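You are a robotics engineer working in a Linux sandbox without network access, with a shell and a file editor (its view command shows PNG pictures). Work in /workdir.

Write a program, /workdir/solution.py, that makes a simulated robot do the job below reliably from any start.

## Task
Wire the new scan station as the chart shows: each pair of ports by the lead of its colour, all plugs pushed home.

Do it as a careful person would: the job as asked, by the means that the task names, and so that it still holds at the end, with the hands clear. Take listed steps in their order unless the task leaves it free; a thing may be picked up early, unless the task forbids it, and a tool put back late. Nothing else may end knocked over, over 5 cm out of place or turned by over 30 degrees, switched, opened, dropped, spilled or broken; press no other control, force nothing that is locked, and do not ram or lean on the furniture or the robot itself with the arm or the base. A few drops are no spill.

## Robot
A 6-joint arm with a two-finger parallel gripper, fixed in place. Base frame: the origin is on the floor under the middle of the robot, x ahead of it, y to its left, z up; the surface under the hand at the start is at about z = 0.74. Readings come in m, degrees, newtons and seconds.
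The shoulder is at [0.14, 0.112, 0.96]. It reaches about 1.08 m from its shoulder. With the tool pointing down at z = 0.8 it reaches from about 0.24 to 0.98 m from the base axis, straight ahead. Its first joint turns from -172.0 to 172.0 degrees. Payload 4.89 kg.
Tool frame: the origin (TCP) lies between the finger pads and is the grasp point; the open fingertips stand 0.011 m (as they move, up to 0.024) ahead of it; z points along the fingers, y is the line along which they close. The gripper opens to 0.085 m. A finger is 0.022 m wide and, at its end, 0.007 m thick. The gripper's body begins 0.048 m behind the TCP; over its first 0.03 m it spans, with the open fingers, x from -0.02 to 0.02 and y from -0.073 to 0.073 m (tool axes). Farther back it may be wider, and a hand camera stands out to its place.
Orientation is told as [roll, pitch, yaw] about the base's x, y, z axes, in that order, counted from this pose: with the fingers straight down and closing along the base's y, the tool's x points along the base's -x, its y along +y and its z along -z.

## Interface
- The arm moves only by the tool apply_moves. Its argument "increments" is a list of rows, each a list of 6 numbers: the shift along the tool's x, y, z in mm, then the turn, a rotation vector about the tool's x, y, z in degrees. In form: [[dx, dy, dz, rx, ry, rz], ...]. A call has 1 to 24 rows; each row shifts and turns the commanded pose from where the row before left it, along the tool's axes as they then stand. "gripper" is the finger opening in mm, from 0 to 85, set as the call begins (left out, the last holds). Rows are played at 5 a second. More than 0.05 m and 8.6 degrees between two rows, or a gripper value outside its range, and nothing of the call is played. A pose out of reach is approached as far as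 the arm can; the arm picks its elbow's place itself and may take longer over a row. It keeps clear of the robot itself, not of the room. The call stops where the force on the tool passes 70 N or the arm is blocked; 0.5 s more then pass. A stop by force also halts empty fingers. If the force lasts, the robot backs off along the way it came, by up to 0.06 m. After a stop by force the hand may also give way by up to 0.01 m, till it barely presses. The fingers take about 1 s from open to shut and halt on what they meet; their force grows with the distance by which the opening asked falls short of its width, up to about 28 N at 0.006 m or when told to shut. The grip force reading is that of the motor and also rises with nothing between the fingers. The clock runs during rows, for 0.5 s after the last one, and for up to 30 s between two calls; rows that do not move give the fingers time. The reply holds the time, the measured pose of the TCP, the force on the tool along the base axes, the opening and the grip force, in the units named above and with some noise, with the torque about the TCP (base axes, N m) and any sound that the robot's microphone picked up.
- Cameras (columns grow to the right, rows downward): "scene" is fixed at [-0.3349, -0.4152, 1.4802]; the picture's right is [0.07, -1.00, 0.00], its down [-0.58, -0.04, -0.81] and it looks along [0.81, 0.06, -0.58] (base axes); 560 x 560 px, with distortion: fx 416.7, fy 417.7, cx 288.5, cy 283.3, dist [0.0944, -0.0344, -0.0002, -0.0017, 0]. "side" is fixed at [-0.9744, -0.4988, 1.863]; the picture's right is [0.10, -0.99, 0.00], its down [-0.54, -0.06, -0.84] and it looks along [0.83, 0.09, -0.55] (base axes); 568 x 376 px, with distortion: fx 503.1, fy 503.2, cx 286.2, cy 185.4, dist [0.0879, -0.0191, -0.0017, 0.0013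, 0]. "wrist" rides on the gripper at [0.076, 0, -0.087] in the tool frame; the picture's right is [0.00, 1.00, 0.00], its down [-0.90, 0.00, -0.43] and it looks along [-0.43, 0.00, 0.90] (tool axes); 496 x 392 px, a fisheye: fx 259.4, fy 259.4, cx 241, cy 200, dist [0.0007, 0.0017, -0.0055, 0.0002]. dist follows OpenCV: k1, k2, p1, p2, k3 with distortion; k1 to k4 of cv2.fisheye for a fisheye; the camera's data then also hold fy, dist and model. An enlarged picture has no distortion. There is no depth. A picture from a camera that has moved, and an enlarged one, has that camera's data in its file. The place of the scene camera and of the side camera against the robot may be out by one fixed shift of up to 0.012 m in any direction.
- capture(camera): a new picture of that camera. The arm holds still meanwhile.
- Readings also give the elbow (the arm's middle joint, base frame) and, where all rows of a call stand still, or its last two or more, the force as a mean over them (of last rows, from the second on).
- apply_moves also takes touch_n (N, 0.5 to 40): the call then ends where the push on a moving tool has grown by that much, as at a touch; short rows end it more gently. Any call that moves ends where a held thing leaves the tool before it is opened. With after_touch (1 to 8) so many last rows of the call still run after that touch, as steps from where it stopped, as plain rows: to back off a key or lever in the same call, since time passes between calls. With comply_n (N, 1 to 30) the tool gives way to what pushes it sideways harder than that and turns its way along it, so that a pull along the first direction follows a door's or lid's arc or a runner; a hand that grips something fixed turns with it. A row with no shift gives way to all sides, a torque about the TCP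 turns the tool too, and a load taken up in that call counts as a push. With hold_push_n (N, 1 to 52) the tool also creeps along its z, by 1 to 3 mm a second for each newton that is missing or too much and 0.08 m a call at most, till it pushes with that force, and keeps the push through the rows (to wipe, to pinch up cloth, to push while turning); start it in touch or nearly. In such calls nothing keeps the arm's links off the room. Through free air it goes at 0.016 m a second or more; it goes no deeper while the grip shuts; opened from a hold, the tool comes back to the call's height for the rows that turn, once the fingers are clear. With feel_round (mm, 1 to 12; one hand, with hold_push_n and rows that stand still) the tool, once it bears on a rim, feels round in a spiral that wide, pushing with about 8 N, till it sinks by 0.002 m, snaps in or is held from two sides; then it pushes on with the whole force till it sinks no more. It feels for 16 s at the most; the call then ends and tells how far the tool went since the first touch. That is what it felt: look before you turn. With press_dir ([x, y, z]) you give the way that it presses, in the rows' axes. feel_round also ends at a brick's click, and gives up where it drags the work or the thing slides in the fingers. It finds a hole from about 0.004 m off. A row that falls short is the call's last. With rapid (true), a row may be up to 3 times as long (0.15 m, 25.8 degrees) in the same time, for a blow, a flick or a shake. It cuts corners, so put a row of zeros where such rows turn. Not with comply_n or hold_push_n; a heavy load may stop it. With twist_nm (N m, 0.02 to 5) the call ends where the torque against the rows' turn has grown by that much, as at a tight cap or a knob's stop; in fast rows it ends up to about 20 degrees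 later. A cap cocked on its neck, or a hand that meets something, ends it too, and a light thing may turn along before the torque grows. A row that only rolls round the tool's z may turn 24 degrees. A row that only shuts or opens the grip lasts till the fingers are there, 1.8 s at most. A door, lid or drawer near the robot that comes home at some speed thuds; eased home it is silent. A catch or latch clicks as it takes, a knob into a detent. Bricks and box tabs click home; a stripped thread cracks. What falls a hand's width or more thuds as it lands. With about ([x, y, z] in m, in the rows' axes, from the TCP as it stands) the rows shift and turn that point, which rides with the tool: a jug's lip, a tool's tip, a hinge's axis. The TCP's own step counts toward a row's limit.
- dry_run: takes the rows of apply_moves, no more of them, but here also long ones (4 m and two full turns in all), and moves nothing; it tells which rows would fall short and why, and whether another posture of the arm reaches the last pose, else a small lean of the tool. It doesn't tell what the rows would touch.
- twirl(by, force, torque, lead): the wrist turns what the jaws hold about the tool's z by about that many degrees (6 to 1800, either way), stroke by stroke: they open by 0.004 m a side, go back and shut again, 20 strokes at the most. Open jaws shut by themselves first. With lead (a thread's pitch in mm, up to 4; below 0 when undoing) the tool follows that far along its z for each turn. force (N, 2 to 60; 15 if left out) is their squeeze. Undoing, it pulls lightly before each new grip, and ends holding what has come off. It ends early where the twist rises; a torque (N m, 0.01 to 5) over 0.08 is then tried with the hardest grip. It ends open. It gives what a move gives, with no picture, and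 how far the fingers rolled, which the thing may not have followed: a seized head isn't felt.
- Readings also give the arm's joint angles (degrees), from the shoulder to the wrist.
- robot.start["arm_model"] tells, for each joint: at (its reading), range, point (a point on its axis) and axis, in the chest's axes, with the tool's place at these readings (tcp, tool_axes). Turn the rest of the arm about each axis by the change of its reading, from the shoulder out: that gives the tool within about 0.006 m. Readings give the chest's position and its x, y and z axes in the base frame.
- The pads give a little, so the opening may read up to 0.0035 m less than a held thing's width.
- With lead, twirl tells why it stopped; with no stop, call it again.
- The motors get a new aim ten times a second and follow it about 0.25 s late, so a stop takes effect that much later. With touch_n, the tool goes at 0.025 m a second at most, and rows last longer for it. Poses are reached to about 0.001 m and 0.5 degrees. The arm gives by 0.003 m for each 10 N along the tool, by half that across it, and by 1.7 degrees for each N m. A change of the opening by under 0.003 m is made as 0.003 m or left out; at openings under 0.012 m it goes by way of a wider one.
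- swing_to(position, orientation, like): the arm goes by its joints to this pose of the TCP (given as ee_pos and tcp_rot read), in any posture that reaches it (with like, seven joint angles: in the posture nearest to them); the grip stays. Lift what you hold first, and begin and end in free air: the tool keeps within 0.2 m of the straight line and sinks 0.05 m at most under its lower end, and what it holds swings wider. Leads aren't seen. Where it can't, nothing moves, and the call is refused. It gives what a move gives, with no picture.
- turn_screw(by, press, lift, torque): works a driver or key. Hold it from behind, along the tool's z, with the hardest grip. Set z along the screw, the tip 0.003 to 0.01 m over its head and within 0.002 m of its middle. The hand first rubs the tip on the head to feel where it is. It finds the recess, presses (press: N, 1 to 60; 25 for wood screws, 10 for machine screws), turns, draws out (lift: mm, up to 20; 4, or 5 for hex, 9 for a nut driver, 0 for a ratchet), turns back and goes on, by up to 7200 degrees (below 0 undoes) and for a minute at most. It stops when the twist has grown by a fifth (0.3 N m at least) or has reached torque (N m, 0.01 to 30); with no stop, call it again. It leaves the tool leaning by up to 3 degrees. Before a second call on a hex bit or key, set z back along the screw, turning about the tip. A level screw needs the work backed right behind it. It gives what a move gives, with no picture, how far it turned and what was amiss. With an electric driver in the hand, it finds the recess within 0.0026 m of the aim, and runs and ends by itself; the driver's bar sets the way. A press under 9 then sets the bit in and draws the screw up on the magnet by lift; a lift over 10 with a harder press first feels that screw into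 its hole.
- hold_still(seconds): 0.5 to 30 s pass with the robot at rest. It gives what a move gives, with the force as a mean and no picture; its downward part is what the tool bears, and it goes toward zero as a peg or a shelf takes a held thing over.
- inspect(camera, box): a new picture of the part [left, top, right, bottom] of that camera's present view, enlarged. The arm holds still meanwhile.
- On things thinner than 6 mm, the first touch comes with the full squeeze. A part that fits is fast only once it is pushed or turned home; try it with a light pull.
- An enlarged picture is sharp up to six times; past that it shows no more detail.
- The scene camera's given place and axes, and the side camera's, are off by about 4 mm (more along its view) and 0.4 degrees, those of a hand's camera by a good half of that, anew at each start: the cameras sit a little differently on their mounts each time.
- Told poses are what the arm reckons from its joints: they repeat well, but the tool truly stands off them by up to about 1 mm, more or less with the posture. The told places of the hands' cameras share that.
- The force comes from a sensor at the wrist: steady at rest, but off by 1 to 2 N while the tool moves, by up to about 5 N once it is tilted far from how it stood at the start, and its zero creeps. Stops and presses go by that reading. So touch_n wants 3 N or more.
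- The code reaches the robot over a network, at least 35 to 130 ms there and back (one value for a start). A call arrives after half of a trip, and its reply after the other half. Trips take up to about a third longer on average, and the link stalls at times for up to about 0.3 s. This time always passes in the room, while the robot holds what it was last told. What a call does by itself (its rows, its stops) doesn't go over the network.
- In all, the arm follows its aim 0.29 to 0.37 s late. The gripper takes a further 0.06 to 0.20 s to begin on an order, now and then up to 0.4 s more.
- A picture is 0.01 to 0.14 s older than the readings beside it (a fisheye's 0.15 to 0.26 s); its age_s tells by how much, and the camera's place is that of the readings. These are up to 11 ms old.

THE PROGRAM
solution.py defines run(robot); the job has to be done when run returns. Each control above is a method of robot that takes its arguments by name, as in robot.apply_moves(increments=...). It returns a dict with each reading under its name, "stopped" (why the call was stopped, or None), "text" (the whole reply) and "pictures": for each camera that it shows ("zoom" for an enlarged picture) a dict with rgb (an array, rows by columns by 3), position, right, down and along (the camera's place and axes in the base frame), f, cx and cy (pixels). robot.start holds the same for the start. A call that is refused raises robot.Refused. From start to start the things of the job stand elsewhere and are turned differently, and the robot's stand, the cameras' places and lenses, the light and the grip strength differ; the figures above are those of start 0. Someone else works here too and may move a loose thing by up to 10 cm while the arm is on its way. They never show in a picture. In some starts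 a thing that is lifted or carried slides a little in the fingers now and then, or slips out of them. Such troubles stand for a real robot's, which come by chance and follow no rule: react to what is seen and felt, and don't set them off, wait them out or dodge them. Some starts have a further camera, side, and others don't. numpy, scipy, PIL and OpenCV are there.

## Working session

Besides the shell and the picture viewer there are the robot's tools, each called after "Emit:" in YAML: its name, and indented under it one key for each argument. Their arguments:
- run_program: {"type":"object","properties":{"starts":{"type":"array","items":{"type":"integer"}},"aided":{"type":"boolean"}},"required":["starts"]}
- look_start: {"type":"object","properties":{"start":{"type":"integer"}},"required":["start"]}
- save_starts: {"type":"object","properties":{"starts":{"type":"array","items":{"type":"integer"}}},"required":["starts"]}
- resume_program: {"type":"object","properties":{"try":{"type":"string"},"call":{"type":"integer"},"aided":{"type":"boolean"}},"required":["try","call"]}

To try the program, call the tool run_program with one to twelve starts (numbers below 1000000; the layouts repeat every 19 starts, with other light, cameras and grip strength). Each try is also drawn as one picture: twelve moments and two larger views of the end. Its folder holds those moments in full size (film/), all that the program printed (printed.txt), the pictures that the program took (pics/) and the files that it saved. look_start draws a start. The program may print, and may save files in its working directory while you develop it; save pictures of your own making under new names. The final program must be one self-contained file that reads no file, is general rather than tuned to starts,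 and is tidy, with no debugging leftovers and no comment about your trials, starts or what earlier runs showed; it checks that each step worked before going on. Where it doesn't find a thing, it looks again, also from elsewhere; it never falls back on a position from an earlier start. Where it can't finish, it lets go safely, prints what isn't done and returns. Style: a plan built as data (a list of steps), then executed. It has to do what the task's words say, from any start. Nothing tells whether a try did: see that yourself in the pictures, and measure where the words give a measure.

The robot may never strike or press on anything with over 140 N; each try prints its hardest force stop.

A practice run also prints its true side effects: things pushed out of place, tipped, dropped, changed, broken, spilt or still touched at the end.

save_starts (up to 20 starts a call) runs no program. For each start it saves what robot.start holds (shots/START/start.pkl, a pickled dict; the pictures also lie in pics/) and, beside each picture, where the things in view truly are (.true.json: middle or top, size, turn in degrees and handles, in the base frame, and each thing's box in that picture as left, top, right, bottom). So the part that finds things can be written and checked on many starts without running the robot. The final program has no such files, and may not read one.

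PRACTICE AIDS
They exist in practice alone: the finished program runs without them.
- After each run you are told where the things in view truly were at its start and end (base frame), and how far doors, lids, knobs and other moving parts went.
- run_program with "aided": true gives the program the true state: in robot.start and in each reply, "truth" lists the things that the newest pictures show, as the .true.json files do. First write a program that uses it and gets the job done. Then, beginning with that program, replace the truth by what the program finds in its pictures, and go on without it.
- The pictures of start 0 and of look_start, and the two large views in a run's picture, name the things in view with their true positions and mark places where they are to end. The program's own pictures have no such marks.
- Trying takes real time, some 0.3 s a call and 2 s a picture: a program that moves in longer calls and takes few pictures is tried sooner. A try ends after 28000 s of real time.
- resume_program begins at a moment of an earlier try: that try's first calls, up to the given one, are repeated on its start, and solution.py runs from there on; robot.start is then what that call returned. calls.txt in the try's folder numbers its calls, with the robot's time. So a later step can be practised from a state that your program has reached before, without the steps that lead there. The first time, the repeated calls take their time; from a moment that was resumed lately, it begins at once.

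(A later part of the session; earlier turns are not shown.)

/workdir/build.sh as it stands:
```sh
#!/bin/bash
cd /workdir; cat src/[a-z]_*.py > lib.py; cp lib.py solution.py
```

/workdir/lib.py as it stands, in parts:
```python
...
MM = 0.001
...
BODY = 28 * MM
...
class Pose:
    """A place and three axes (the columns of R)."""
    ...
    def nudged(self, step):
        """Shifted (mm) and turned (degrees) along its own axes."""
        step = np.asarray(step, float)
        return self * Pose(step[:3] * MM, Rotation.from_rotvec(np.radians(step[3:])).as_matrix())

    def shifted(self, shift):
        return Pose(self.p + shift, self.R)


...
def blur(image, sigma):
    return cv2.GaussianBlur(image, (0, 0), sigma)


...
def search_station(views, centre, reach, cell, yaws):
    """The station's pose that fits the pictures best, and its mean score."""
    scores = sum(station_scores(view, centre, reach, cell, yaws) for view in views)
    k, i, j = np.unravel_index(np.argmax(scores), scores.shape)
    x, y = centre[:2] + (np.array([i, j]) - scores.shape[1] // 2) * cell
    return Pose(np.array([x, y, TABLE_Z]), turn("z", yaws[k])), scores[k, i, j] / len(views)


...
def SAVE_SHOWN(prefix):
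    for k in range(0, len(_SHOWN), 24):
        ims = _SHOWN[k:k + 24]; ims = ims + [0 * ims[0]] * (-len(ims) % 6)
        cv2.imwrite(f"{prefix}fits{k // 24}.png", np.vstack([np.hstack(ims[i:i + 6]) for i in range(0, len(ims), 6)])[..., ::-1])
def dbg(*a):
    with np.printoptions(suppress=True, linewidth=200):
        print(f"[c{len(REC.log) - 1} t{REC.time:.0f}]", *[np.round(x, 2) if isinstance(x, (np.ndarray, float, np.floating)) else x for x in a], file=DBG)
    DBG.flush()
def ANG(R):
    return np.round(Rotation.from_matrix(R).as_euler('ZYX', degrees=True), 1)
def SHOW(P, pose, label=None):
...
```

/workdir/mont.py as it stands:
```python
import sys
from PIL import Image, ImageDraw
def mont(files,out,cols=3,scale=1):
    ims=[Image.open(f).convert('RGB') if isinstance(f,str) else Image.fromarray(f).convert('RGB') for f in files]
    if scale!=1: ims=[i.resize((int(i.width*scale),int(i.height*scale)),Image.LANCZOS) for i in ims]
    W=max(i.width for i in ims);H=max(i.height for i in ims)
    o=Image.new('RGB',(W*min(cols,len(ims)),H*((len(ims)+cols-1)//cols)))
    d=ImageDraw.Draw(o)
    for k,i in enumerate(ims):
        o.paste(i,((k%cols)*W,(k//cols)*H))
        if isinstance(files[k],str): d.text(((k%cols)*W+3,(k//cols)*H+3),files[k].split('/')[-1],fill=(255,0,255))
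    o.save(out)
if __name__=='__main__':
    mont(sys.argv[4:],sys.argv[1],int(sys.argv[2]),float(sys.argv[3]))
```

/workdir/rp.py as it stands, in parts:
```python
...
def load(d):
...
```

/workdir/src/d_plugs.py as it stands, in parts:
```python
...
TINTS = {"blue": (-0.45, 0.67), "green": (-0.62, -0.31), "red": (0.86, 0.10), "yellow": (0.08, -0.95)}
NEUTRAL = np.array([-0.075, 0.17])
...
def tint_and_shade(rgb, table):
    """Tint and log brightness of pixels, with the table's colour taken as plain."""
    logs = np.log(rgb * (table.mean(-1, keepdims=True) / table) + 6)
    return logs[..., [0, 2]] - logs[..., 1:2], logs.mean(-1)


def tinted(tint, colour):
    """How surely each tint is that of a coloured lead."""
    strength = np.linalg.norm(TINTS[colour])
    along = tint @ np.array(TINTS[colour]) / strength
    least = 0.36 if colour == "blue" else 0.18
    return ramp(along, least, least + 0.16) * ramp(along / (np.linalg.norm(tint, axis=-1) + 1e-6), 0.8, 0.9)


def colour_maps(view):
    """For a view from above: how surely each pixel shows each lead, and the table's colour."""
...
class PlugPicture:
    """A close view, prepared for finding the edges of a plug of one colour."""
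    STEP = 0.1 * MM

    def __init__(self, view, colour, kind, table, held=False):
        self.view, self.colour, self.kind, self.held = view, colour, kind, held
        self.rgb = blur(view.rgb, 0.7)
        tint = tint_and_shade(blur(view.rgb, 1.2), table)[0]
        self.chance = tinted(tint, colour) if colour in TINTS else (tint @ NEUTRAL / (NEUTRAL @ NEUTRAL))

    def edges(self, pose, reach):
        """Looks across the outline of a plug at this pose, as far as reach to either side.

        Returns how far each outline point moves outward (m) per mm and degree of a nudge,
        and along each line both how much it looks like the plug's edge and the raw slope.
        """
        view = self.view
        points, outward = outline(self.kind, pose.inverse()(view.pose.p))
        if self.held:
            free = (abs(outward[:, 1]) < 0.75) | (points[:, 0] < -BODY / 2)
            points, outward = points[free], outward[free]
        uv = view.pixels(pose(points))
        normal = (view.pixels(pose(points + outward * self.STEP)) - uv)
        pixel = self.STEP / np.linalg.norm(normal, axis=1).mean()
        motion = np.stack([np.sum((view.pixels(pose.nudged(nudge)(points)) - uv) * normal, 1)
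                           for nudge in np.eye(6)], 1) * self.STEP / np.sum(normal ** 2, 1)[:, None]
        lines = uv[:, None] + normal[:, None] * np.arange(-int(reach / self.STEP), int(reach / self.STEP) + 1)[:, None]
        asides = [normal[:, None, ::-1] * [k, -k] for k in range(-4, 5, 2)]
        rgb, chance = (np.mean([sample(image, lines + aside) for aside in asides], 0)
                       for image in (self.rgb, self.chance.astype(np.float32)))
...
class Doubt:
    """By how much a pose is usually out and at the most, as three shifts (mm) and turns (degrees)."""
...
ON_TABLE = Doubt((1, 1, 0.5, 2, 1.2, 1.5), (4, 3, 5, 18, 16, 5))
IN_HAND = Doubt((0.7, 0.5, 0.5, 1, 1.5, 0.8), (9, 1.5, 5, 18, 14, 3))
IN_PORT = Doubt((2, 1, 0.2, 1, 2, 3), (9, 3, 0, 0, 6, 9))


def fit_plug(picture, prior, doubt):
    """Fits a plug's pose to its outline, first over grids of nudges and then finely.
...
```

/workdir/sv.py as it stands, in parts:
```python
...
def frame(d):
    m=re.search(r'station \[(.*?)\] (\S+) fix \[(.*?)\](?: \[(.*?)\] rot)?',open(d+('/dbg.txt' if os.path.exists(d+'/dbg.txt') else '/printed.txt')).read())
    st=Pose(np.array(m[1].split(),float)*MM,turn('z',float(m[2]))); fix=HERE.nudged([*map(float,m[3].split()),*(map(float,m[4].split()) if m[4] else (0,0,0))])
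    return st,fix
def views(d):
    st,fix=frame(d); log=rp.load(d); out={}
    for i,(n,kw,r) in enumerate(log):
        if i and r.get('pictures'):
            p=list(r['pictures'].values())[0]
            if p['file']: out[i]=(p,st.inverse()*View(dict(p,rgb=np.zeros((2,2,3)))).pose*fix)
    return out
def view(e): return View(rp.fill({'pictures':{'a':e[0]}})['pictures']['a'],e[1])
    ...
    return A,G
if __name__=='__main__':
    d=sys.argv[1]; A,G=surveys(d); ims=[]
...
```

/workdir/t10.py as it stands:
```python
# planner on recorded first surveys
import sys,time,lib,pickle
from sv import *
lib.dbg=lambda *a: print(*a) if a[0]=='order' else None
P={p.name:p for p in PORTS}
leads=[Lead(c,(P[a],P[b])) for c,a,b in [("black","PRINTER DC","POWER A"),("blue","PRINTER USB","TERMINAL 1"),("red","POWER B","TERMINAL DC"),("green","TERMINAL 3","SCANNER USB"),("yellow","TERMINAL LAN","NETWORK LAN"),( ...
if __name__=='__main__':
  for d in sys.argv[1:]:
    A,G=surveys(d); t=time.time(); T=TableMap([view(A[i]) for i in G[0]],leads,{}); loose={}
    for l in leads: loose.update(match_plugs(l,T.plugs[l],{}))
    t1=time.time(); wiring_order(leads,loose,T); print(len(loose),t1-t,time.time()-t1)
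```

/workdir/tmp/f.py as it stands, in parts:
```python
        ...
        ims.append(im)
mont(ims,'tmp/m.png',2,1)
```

```bash
cd /workdir && grep -v "spots" runs/010_start14/dbg.txt | cut -c1-200 | tail -n +71 | grep -v "ease\|landed" | tail -n 75
```

```text
[c332 t1014]  in port SCANNER USB [-0.45 -0.01  0.  ] [89.5  0.  -0. ] 0.05
[c344 t1030] order [('green', 'SCANNER USB', 0.48), ('black', 'POWER A', 1.1), ('yellow', 'NETWORK LAN', 0.26)]
[c344 t1030] == green SCANNER USB [270.  -20.    5.5]
[c346 t1034]  above [268.38 -21.04   5.5 ] [71.1  0.   0. ] 0.95 moved [-1.62 -1.04  0.  ]
[c346 t1034]  room 12.0 1.8
[c346 t1034]  tug 24 2 [-20. -15.   0.] 15.66
[c350 t1043]  cord 3.2
[c355 t1052]  above [282.82 -20.59   5.5 ] [63.9  0.   0. ] 0.85 moved [ 6.75 24.24 -0.  ]
[c355 t1052]  room 20.0 2.37
[c357 t1055]  close [282.72 -21.07   5.46] [64.2 -0.  -4.7] 0.68
[c360 t1061]  grip 18.0 [-2.26 -0.26 24.82]
[c362 t1064]  held [-0.26  0.02 -0.32] [2.1 0.5 0.7] 0.7
[c362 t1064]  port True [-0.19  0.   -0.16]
[c366 t1071]  push 2.61 [ -0.92 -10.96   1.5 ] set()
[c369 t1074]  held [-0.27 -0.25 -0.21] [1.4 0.4 0.4] 0.72
[c369 t1074]  port True [-0.34  0.    1.  ]
[c371 t1078]  push 4.16 [-0.07 -4.03  2.5 ] set()
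[c372 t1080]  push 4.47 [ -0.21 -17.89   4.4 ] set()
[c373 t1081]  push 5.06 [ -2.89 -33.59   7.9 ] set()
[c374 t1083]  push 5.33 [ -2.74 -37.69   8.2 ] set()
[c377 t1086]  held [-0.11 -0.26 -0.09] [2.8 0.3 0.7] 0.71
[c377 t1086]  port True [-0.06  0.   -1.1 ]
[c381 t1093]  push 2.29 [-0.63 -9.55  2.  ] set()
[c387 t1105] TROUBLE the green plug does not go into SCANNER USB
[c389 t1107]  in port SCANNER USB [ 5.24 -1.4   0.  ] [96.4 -0.2 -0. ] 0.13
[c391 t1109]  in port SCANNER USB [ 0.29 -0.04  0.  ] [105.6   0.1   0. ] 0.04
[c409 t1134] order [('black', 'POWER A', 1.16), ('yellow', 'NETWORK LAN', 0.32)]
[c409 t1134] == black POWER A [-206.   -21.     6.5]
[c411 t1137]  above [-205.13  -22.99    6.5 ] [87.8  0.   0. ] 1.0 moved [ 0.87 -1.99  0.  ]
[c411 t1137]  room 12.0 0.74
[c413 t1140]  close [-205.16  -22.79    6.36] [87.8  0.2 -0.4] 0.96
[c416 t1145]  grip 12.7 [-3.32 -0.57 21.44]
[c418 t1148]  held [-0.02  0.15 -0.08] [-0.5  0.5 -0.1] 1.0
[c418 t1148]  port True [-0.07  0.   -0.06]
[c420 t1152]  push 3.16 [ 1.35 -4.74 -1.1 ] set()
[c421 t1154]  push 5.99 [  0.99 -11.6    1.2 ] set()
[c422 t1156]  push 10.55 [  3.26 -14.99   1.8 ] {'snap'}
[c443 t1186] order [('yellow', 'NETWORK LAN', 0.32)]
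[c443 t1186] == yellow NETWORK LAN [164. -17.   7.]
[c445 t1189]  above [169.59 -10.72   7.  ] [90.  0.  0.] 0.56 moved [5.59 6.28 0.  ]
[c445 t1189]  room 12.0 0.3
[c447 t1192]  close [169.96 -10.65   7.  ] [85.  -0.2 -4.6] 0.33
[c449 t1195] TROUBLE the yellow plug does not show clearly
[c467 t1220] order [('yellow', 'NETWORK LAN', 0.32)]
[c467 t1220] == yellow NETWORK LAN [164. -17.   7.]
[c469 t1225]  above [169.11 -10.65   7.  ] [90.  0.  0.] 0.59 moved [5.11 6.35 0.  ]
[c469 t1225]  room 12.0 0.23
[c471 t1228]  close [166.13 -10.18   7.08] [94.  -0.1 -0. ] 0.28
[c473 t1231] TROUBLE the yellow plug does not show clearly
[c485 t1248] order [('yellow', 'NETWORK LAN', 0.29)]
[c485 t1248] == yellow NETWORK LAN [170. -28.   7.]
[c487 t1251]  above [168.79 -10.67   7.  ] [90.  0.  0.] 0.61 moved [-1.21 17.33  0.  ]
[c487 t1251]  room 12.0 0.26
[c487 t1251]  tug 24 2 [-20.   0.   0.] 17.06
[c491 t1260]  cord 1.5
[c496 t1268]  above [168.32 -33.45   7.  ] [93.9  0.   0. ] 0.99 moved [-0.48 -2.78 -0.  ]
[c496 t1268]  room 12.0 17.86
[c498 t1270]  close [168.1  -34.02   6.88] [94.   0.6 -0.1] 0.93
[c501 t1276]  grip 16.0 [-2.62  0.01 21.71]
[c503 t1279]  held [0.09 0.37 0.  ] [-0.3  0.4 -0.1] 1.0
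[c503 t1279]  port True [-0.03  0.   -0.1 ]
[c507 t1286]  push 3.82 [-0.07 -4.17  1.1 ] set()
[c508 t1287]  push 7.82 [ 0.  -8.2  2.7] set()
[c509 t1289]  push 12.84 [-0.07 -7.71  1.2 ] {'snap'}
[c515 t1298]  in port NETWORK LAN [0.42 0.11 0.  ] [90.8 -0.8 -0. ] 0.99
[c515 t1298]  in port SCALE USB [-0.76  0.82  0.  ] [88.6 -0.1  0. ] 0.98
[c517 t1300]  in port TERMINAL 1 [-0.67 -0.56  0.  ] [89.4  0.9 -0. ] 0.89
[c517 t1300]  in port TERMINAL DC [-0.23  0.86  0.  ] [90.2 -0.2 -0. ] 0.84
[c517 t1300]  in port TERMINAL 3 [-0.05 -0.34  0.  ] [90.4  0.7  0. ] 0.86
[c517 t1300]  in port TERMINAL LAN [-0.22 -0.9   0.  ] [90.4  0.2  0. ] 0.88
[c517 t1300]  in port TERMINAL 2 [0.4  0.38 0.  ] [91.9  0.1  0. ] 0.99
[c519 t1303]  in port PRINTER DC [ 0.22 -1.18  0.  ] [92.8  0.5  0. ] 0.96
[c519 t1303]  in port POWER A [-0.6   0.69  0.  ] [90.   0.4  0. ] 0.72
[c519 t1303]  in port PRINTER USB [-0.92  0.15  0.  ] [90.7  0.   0. ] 0.98
[c519 t1303]  in port POWER B [-0.76  2.17  0.  ] [90.1 -1.4 -0. ] 0.85
```

View /workdir/runs/010_start14/fits0.png

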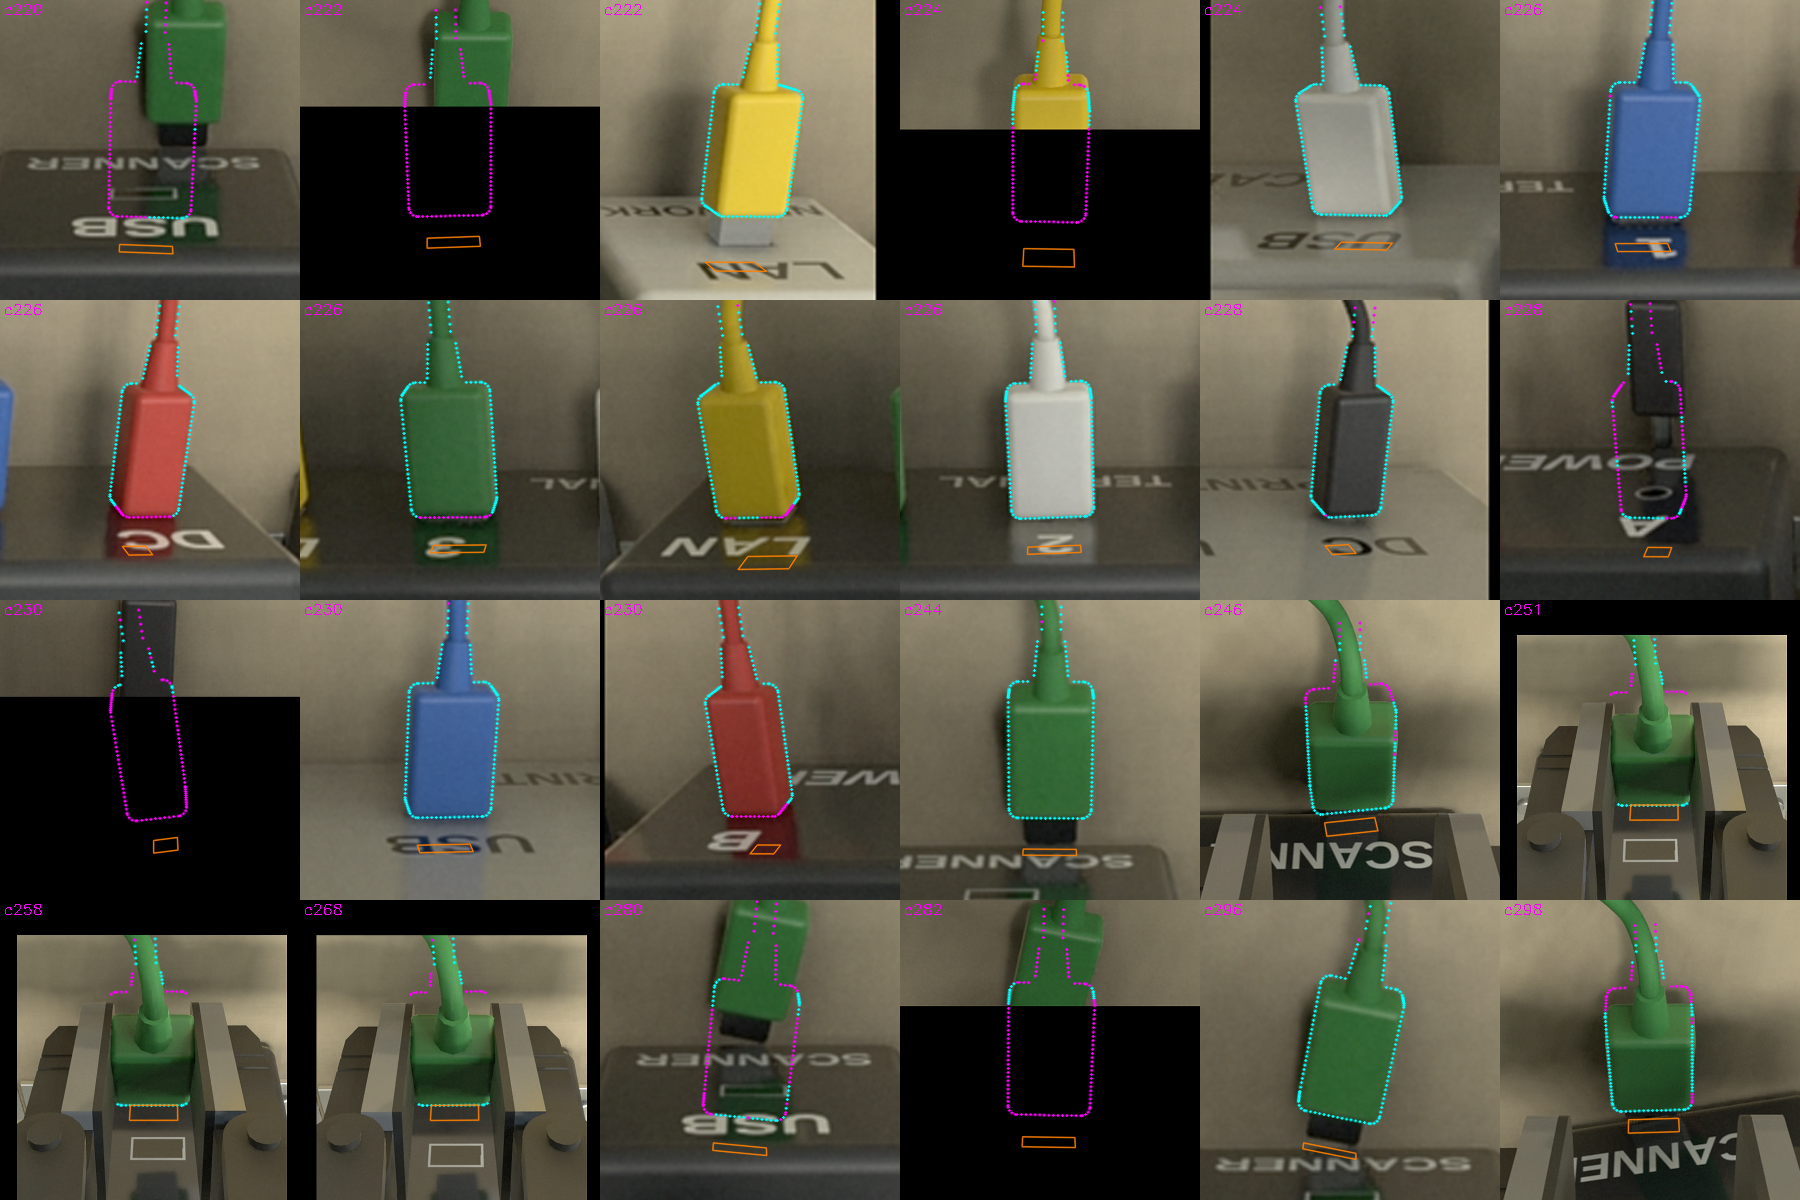

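```bash
cd /workdir && cat > pic.py <<'E'
"""python3 pic.py RUN call,call,.. [size] [cols] -> tmp/m.png (pictures turned upright)"""
import sys,rp,cv2,numpy as np
from mont import mont
d=sys.argv[1]; log=rp.load(d); S=int(sys.argv[3]) if len(sys.argv)>3 else 450; ims=[]
for c in map(int,sys.argv[2].split(',')):
    while not log[c][2].get('pictures'): c-=1
    im=cv2.imread(list(log[c][2]['pictures'].values())[0]['file'])[::-1,::-1,::-1]
    im=np.clip(255*(cv2.resize(im,(S,S),interpolation=cv2.INTER_AREA)*1.3/255)**0.8,0,255).astype(np.uint8).copy(); cv2.putText(im,f'c{c}',(3,16),0,0.6,(255,0,255),2); ims.append(im)
mont(ims,'tmp/m.png',int(sys.argv[4]) if len(sys.argv)>4 else 4,1)
E
python3 pic.py runs/010_start14 244,280,346,355,357,389,515,513
```

```text
(no output)
```

View /workdir/tmp/m.png

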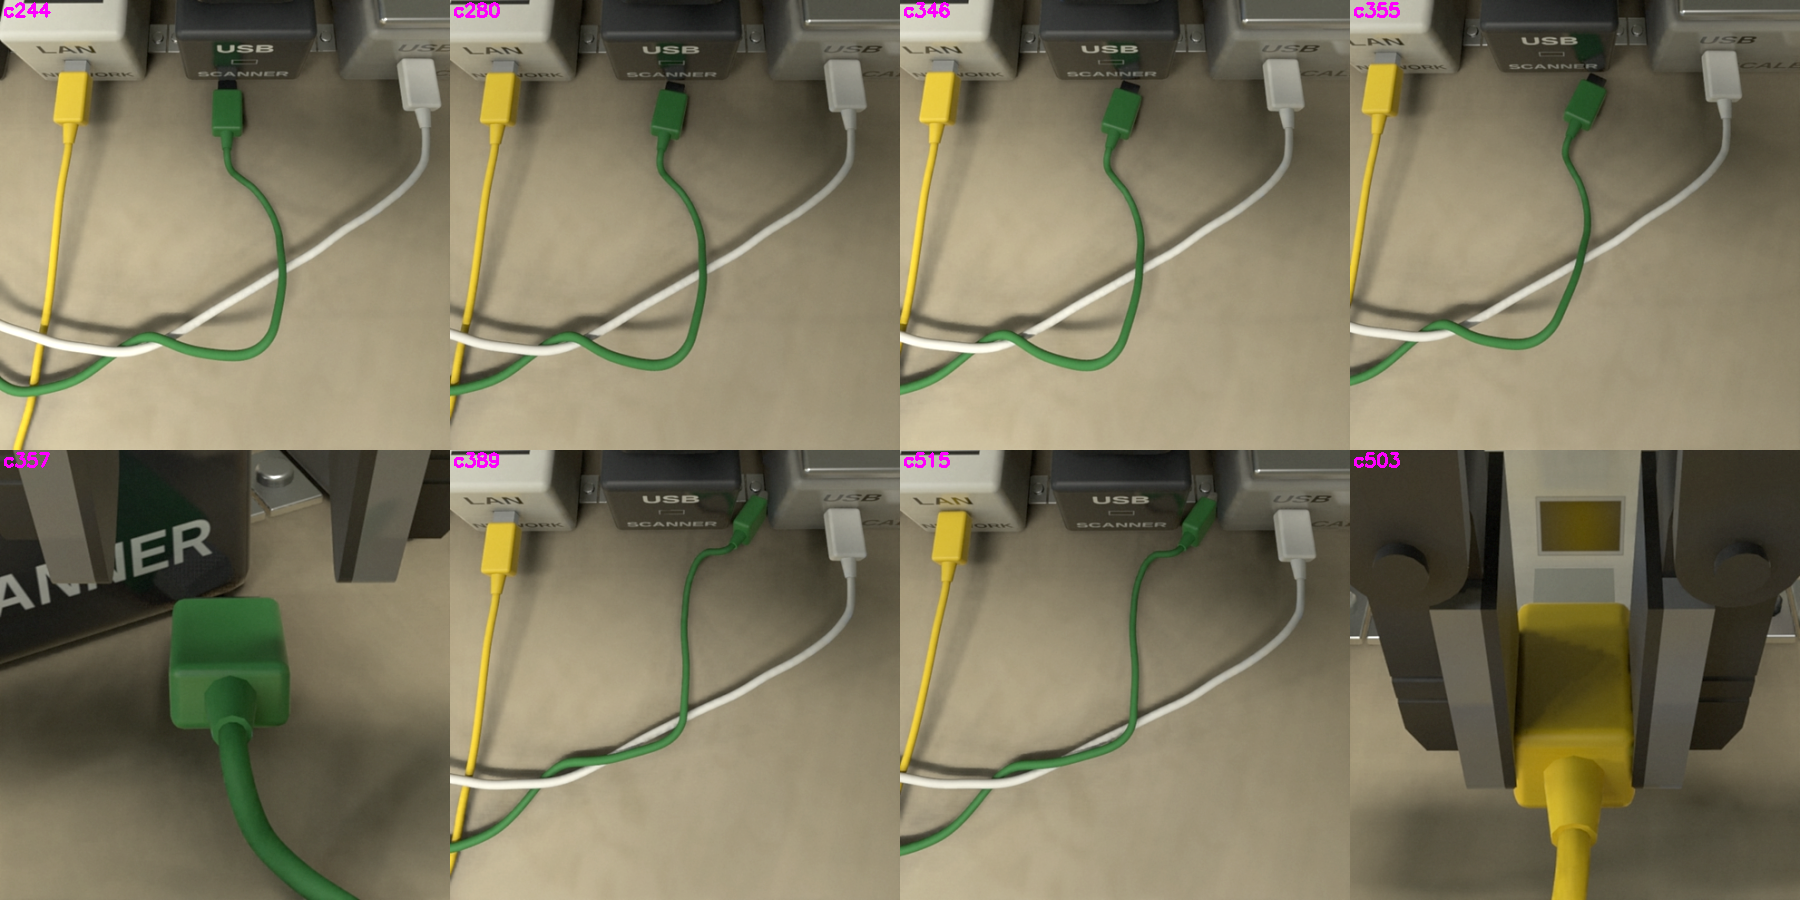

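```bash
cd /workdir && cp -r src src_009 && grep -n "def yaw_of" -A4 src/*.py && cat src/b_station.py src/c_ports.py | head -160
```

```text
src/b_station.py:65:def yaw_of(R):
src/b_station.py-66-    return np.degrees(np.arctan2(R[1, 0], R[0, 0]))
src/b_station.py-67-
src/b_station.py-68-
src/b_station.py-69-def rough_station(views, near=None):

# ------------------------------------------------------------------ finding the station

def station_marks():
    """Points on the housings and on the table round them, with their look (shade, tan)."""
    marks = []
    for left, right, front, back, top, shade in HOUSINGS:
        xs = np.arange(left + 12, right - 11, 20)
        higher = [h for h in HOUSINGS if h[4] > top]
        for x, y in itertools.product(xs, np.arange(front + 12, back - 11, 30)):
            if not any(h[0] - 15 < x < h[1] + 15 and h[2] - 15 < y < h[3] + 40 for h in higher):
                marks.append((x, y, top, shade, 0))
        if front == 0:
            marks += [(x, 0, z, 0.75 * shade, 0.2) for x in xs for z in (20, 55)]
    marks += [(x, y, z, 25, 0) for x in range(-80, 81, 32) for y, z in ((105, 130), (120, 200))]
    marks += [(x, y, 0, 135, 1) for x in range(-480, 561, 30) for y in (-22, -60, -200)]
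    marks += [(x, y, 0, 135, 1) for x in (-470, 560) for y in range(0, 121, 30)]
    marks = np.array(marks, float)
    return marks[:, :3] * MM, np.stack([np.log(marks[:, 3]), marks[:, 4]], 1)


def station_scores(view, centre, reach, cell, yaws):
    """How well the picture fits the station at each yaw and cell (x, y) round the centre."""
    points, looks = station_marks()
    pad, size = int(0.7 / cell), 2 * int(reach / cell) + 1
    total = size + 2 * pad
    rgb = blur(view.rgb, 1.0) + 6
    look = np.dstack([np.log(grey(rgb)), np.clip((rgb[..., 0] - rgb[..., 2]) / rgb.sum(2), -0.05, 0.2),
                      np.ones(rgb.shape[:2], np.float32)])
    if view.picture.get("model") == "fisheye":
        look[int(0.58 * len(look)):, :, 2] = 0
    layers = {}
    for z in set(points[:, 2]):
        corner = np.array([*(centre[:2] - (total // 2) * cell), TABLE_Z + z])
        image, seen = view.plane(corner, np.array([0, cell, 0]), np.array([cell, 0, 0]), (total, total), look)
        seen = (seen & (image[..., 2] > 0.99)).astype(np.float32)[..., None]
        image = (image[..., :2] - [4.3, 0.05]).astype(np.float32) * seen
        layers[z] = np.dstack([image, image * image, seen])
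    kinds, members = np.unique(looks, axis=0, return_inverse=True)
    scores = []
    for yaw in yaws:
        cells = np.rint((points @ turn("z", yaw).T)[:, :2] / cell).astype(int) + pad
        sums = np.zeros((len(kinds), size, size, 5), np.float32)
        for (i, j), z, member in zip(cells, points[:, 2], members.ravel()):
            sums[member] += layers[z][i:i + size, j:j + size]
        count = sums[..., 4:].sum(0) + 1e-6
        weights = kinds[:, None, None, :].astype(np.float32)
        mean, model = sums[..., :2].sum(0) / count, (sums[..., 4:] * weights).sum(0) / count
        spread = sums[..., 2:4].sum(0) / count - mean ** 2
        model_spread = (sums[..., 4:] * weights ** 2).sum(0) / count - model ** 2
        joint = (sums[..., :2] * weights).sum(0) / count - mean * model
        fit = joint / np.sqrt((np.abs(spread) + [0.02, 1e-4]) * (np.abs(model_spread) + 0.02))
        scores.append(fit.mean(-1) * count[..., 0] / len(points))
    return np.array(scores)


def search_station(views, centre, reach, cell, yaws):
    """The station's pose that fits the pictures best, and its mean score."""
    scores = sum(station_scores(view, centre, reach, cell, yaws) for view in views)
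    k, i, j = np.unravel_index(np.argmax(scores), scores.shape)
    x, y = centre[:2] + (np.array([i, j]) - scores.shape[1] // 2) * cell
    return Pose(np.array([x, y, TABLE_Z]), turn("z", yaws[k])), scores[k, i, j] / len(views)


def yaw_of(R):
    return np.degrees(np.arctan2(R[1, 0], R[0, 0]))


def rough_station(views, near=None):
    """Searches all round the robot, unless a pose is known, and then more finely."""
    near = near or search_station(views, np.zeros(3), 1.05, 0.02, np.arange(0, 360, 4.0))[0]
    return search_station(views, near.p, 0.05, 0.004, yaw_of(near.R) + np.arange(-5, 5.1, 0.5))


# ------------------------------------------------------------------ measuring the ports

def port_place(port):
    return np.array([port.x, 0.0, PORT_HEIGHT])


def port_template(port, cell, softness):
    """A port as seen from the front: a dark opening in a light rim."""
    half = [int((size / 2 + 1.8 * MM) / cell) for size in port.kind.hole]
    x, y = np.meshgrid(*[(np.arange(8 * n + 4) - 4 * n - 1.5) * cell / 4 for n in half])
    width, height = port.kind.hole
    if port.kind is DC:
        out = np.hypot(x, y) - width / 2
    else:
        out = np.maximum(abs(x) - width / 2, abs(y) - height / 2)
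    image = np.where(out < 0, 0, np.where(out < 0.7 * MM, 1, 0.1 if port.dark else 1)).astype(np.float32)
    image = cv2.resize(image, (2 * half[0] + 1, 2 * half[1] + 1), interpolation=cv2.INTER_AREA)
    return blur(image, softness / cell)


def port_scores(view, station, port, reach, cell, softness):
    """How much each spot of the front within reach of the port's place looks like that port."""
    template = port_template(port, cell, softness)
    n = int(reach / cell)
    rows, cols = n + template.shape[0] // 2, n + template.shape[1] // 2
    corner = station(port_place(port) + [-cols * cell, 0, rows * cell])
    image, _ = view.plane(corner, station.R[:, 0] * cell, -station.R[:, 2] * cell, (2 * rows + 1, 2 * cols + 1))
    return cv2.matchTemplate(blur(grey(image), 0.5 * softness / cell), template, cv2.TM_CCOEFF_NORMED)


def find_port(view, station, port, reach):
    """The port's place on the front in the base frame, or None if it does not show."""
    cell = 0.15 * MM
    if not view.holds(view.pixels(station(port_place(port))), 12):
        return None
    scores = port_scores(view, station, port, reach, cell, 0.3 * MM)
    score, spot = peak(scores)
    x, y = (spot - len(scores) // 2) * cell
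    return station(port_place(port) + [x, 0, -y]) if score > 0.62 else None


def match_row(view, station):
    """Moves a rough pose of the station to where the whole row of ports fits the picture."""
    cell, reach = 0.4 * MM, 45 * MM
    dx, dy, yaw = np.meshgrid(np.arange(-24, 24.1, 0.8) * MM, np.arange(-20, 20.1, 0.8) * MM,
                              np.radians(np.arange(-3, 3.1, 0.3)), indexing="ij")
    eye = station.inverse()(view.pose.p)
    ports = [port for port in PORTS if view.holds(view.pixels(station(port_place(port))), 35)]
    total = 0
    for port in ports:
        scores = port_scores(view, station, port, reach, cell, 0.6 * MM)
        scale = -eye[1] / (dy + yaw * port.x - eye[1])
        x = eye[0] + (port.x + dx - eye[0]) * scale - port.x
        z = (PORT_HEIGHT - eye[2]) * (scale - 1)
        spots = np.stack([x, -z], -1).reshape(len(dx), -1, 2) / cell + len(scores) // 2
        total = total + sample(scores, spots).ravel()
    if len(ports) < 4 or total.max() < 0.55 * len(ports):
        return None
    best = np.argmax(total)
    return station.nudged([dx.flat[best] / MM, dy.flat[best] / MM, 0, 0, 0, np.degrees(yaw.flat[best])])


def adjust(station, views, sightings):
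    """Fits the station's pose and the hand camera's error on its mount to sighted ports.

    Each view also gets a small shift of its own, as the arm stands a little off its readings.
    Returns the station, the camera's correction and those shifts (base frame).
    """
    def unpack(x):
        shifts = x[10:].reshape(-1, 3) * MM
        return station.nudged([*x[:3], 0, 0, x[3]]), HERE.nudged(x[4:10]), shifts

    def misfit(x):
        pose, fix, shifts = unpack(x)
        errors = [(view.pixels(pose([port_place(port) for port in seen]), (view.pose * fix).shifted(shift))
                   - list(seen.values())).ravel() / 0.3
                  for view, seen, shift in zip(views, sightings, shifts) if seen]
        return np.concatenate([*errors, x[:4] / [30, 30, 0.7, 5], x[4:7] / 2.0, x[7:10] / 0.25, x[10:] / 0.4])

    return unpack(least_squares(misfit, np.zeros(10 + 3 * len(views)), loss="soft_l1").x)
```

```bash
cd /workdir && python3 - <<'E'
s=open('src/d_plugs.py').read()
s=s.replace('''    """A close view, prepared for finding the edges of a plug of one colour."""
    STEP = 0.1 * MM

    def __init__(self, view, colour, kind, table, held=False):
        self.view, self.colour, self.kind, self.held = view, colour, kind, held
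        self.rgb = blur(view.rgb, 0.7)
        tint = tint_and_shade(blur(view.rgb, 1.2), table)[0]
        self.chance = tinted(tint, colour) if colour in TINTS else (tint @ NEUTRAL / (NEUTRAL @ NEUTRAL))
''','''    """A close view, prepared for finding the edges of a lead's plug.

    hidden lists the directions, in the plug's frame, in which its body shows no edge.
    """
    STEP = 0.1 * MM

    def __init__(self, view, lead, table, hidden=()):
        self.view, self.colour, self.kind, self.hidden = view, lead.colour, lead.kind, hidden
        self.rgb = blur(view.rgb, 0.7)
        tint = tint_and_shade(blur(view.rgb, 1.2), table)[0]
        self.chance = tinted(tint, lead.colour) if lead.colour in TINTS else tint @ NEUTRAL / (NEUTRAL @ NEUTRAL)
''')
s=s.replace('''        if self.held:
            free = (abs(outward[:, 1]) < 0.75) | (points[:, 0] < -BODY / 2)
            points, outward = points[free], outward[free]
''','''        for direction, limit in self.hidden:
            free = (outward @ direction < limit) | (points[:, 0] < -BODY / 2)
            points, outward = points[free], outward[free]
''')
s=s.replace("hidden lists the directions, in the plug's frame, in which its body shows no edge.","hidden lists where its body shows no edge: a direction in its frame and the cosine round that.")
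s=s.replace('''IN_PORT = Doubt((2, 1, 0.2, 1, 2, 3), (9, 3, 0, 0, 6, 9))
''','''IN_PORT = Doubt((2, 1, 0.2, 1, 0.5, 3), (9, 3, 0, 0, 0, 9))
SIDES = (((0, 1, 0), 0.75), ((0, -1, 0), 0.75))
FRONT = (((1, 0, 0), 0.3),)
''')
s+='''

def best_fit(picture, priors, doubt):
    """Fits from one prior after the other till a fit is good; a later one has to be clearly better."""
    best = None
    for prior in priors:
        fit = fit_plug(picture, prior, doubt)
        if best is None or fit[1] > best[1] + 0.08:
            best = fit
        if best[1] > 0.88:
            break
    return best


def propped(plug, eye):
    """A plug as it was seen from the eye, flat at first and then as its cord may prop it up."""
    way = (eye - plug.p) / (eye - plug.p)[2]
    return [plug.shifted(way * rise * MM).nudged([0, 0, 0, 0, droop, 0])
            for rise, droop in ((0, 0), (3, 14), (7, 28), (9, -10), (15, 15), (22, 0), (22, 28), (33, 3))]
'''
open('src/d_plugs.py','w').write(s)
E
./build.sh; cat > t11.py <<'E'
# close fits with propped priors on recorded tries
import sys,re,lib,time
from sv import *
from t10 import leads
def fits(d,want=None):
    A=views(d); L=open(d+('/dbg.txt' if os.path.exists(d+'/dbg.txt') else '/printed.txt')).read().split('\n')
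    for ln in L:
        m=re.match(r'\[c(\d+) t\d+\] == (\w+)',ln)
        if m: lead=[l for l in leads if l.colour==m[2]][0]
        m=re.match(r'\[c(\d+) t\d+\]  (above|close) \[(.*?)\] \[(.*?)\] (\S+)',ln)
        if m:
            c=int(m[1]); pose=Pose(np.array(m[3].split(),float)*MM,Rotation.from_euler('ZYX',np.array(m[4].split(),float),degrees=True).as_matrix())
            if m[2]=='above': above=(c,pose)
            else: yield lead,A[above[0]],above[1],A[c],pose,float(m[5]),c
if __name__=='__main__':
  for d in sys.argv[1:]:
    for lead,va,pa,vc,pc,sup,c in fits(d):
        if sup>0.88: continue
        t=time.time(); table=colour_maps(view(va))[1]; P=PlugPicture(view(vc),lead,table)
        p,s=best_fit(P,propped(pa,va[1].p),ON_TABLE); print(d[5:],c,lead.colour,sup,np.round(pc.p/MM,1),'->',round(s,2),np.round(p.p/MM,1),ANG(p.R),round(time.time()-t,1))
        P.edges(p,2.5*MM) if 0 else None
        fit_plug(P,p,ON_TABLE); SHOW(P,p,f'{d[5:]} {c}')
  SAVE_SHOWN('tmp/')
E
python3 t11.py runs/010_start14 runs/009_start*
```

```text
010_start14 246 green 0.72 [252.9 -20.8   5.6] -> 1.0 [252.6 -21.    8.7] [89.5 18.3 -0.2] 0.5
010_start14 298 green 0.69 [261.2 -21.6   5.5] -> 1.0 [261.2 -21.5   8.7] [78.6 18.3  0. ] 0.4
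010_start14 357 green 0.68 [282.7 -21.1   5.5] -> 1.0 [282.7 -20.8   8.5] [65.3 17.2 -0.2] 0.4
010_start14 447 yellow 0.33 [170.  -10.6   7. ] -> 0.97 [168.5 -19.6  38.7] [90.5 -0.6 -0.6] 0.9
010_start14 471 yellow 0.28 [166.1 -10.2   7.1] -> 0.97 [168.3 -19.2  38.4] [90.5 -0.7 -0.7] 0.9
009_start15 201 yellow 0.7 [ 162.  -133.6    7. ] -> 0.7 [ 162.  -133.6    7. ] [ 1.168e+02 -1.000e-01 -1.000e-01] 1.1
009_start8 74 black 0.8 [-219.3 -202.3    6.4] -> 0.82 [-219.3 -202.3    6.4] [52.7 -0.2 -0.1] 1.1
009_start8 89 black 0.83 [-185.3 -183.4    6.7] -> 0.83 [-185.3 -183.5    6.7] [26.5 -0.2 21.1] 1.1
```

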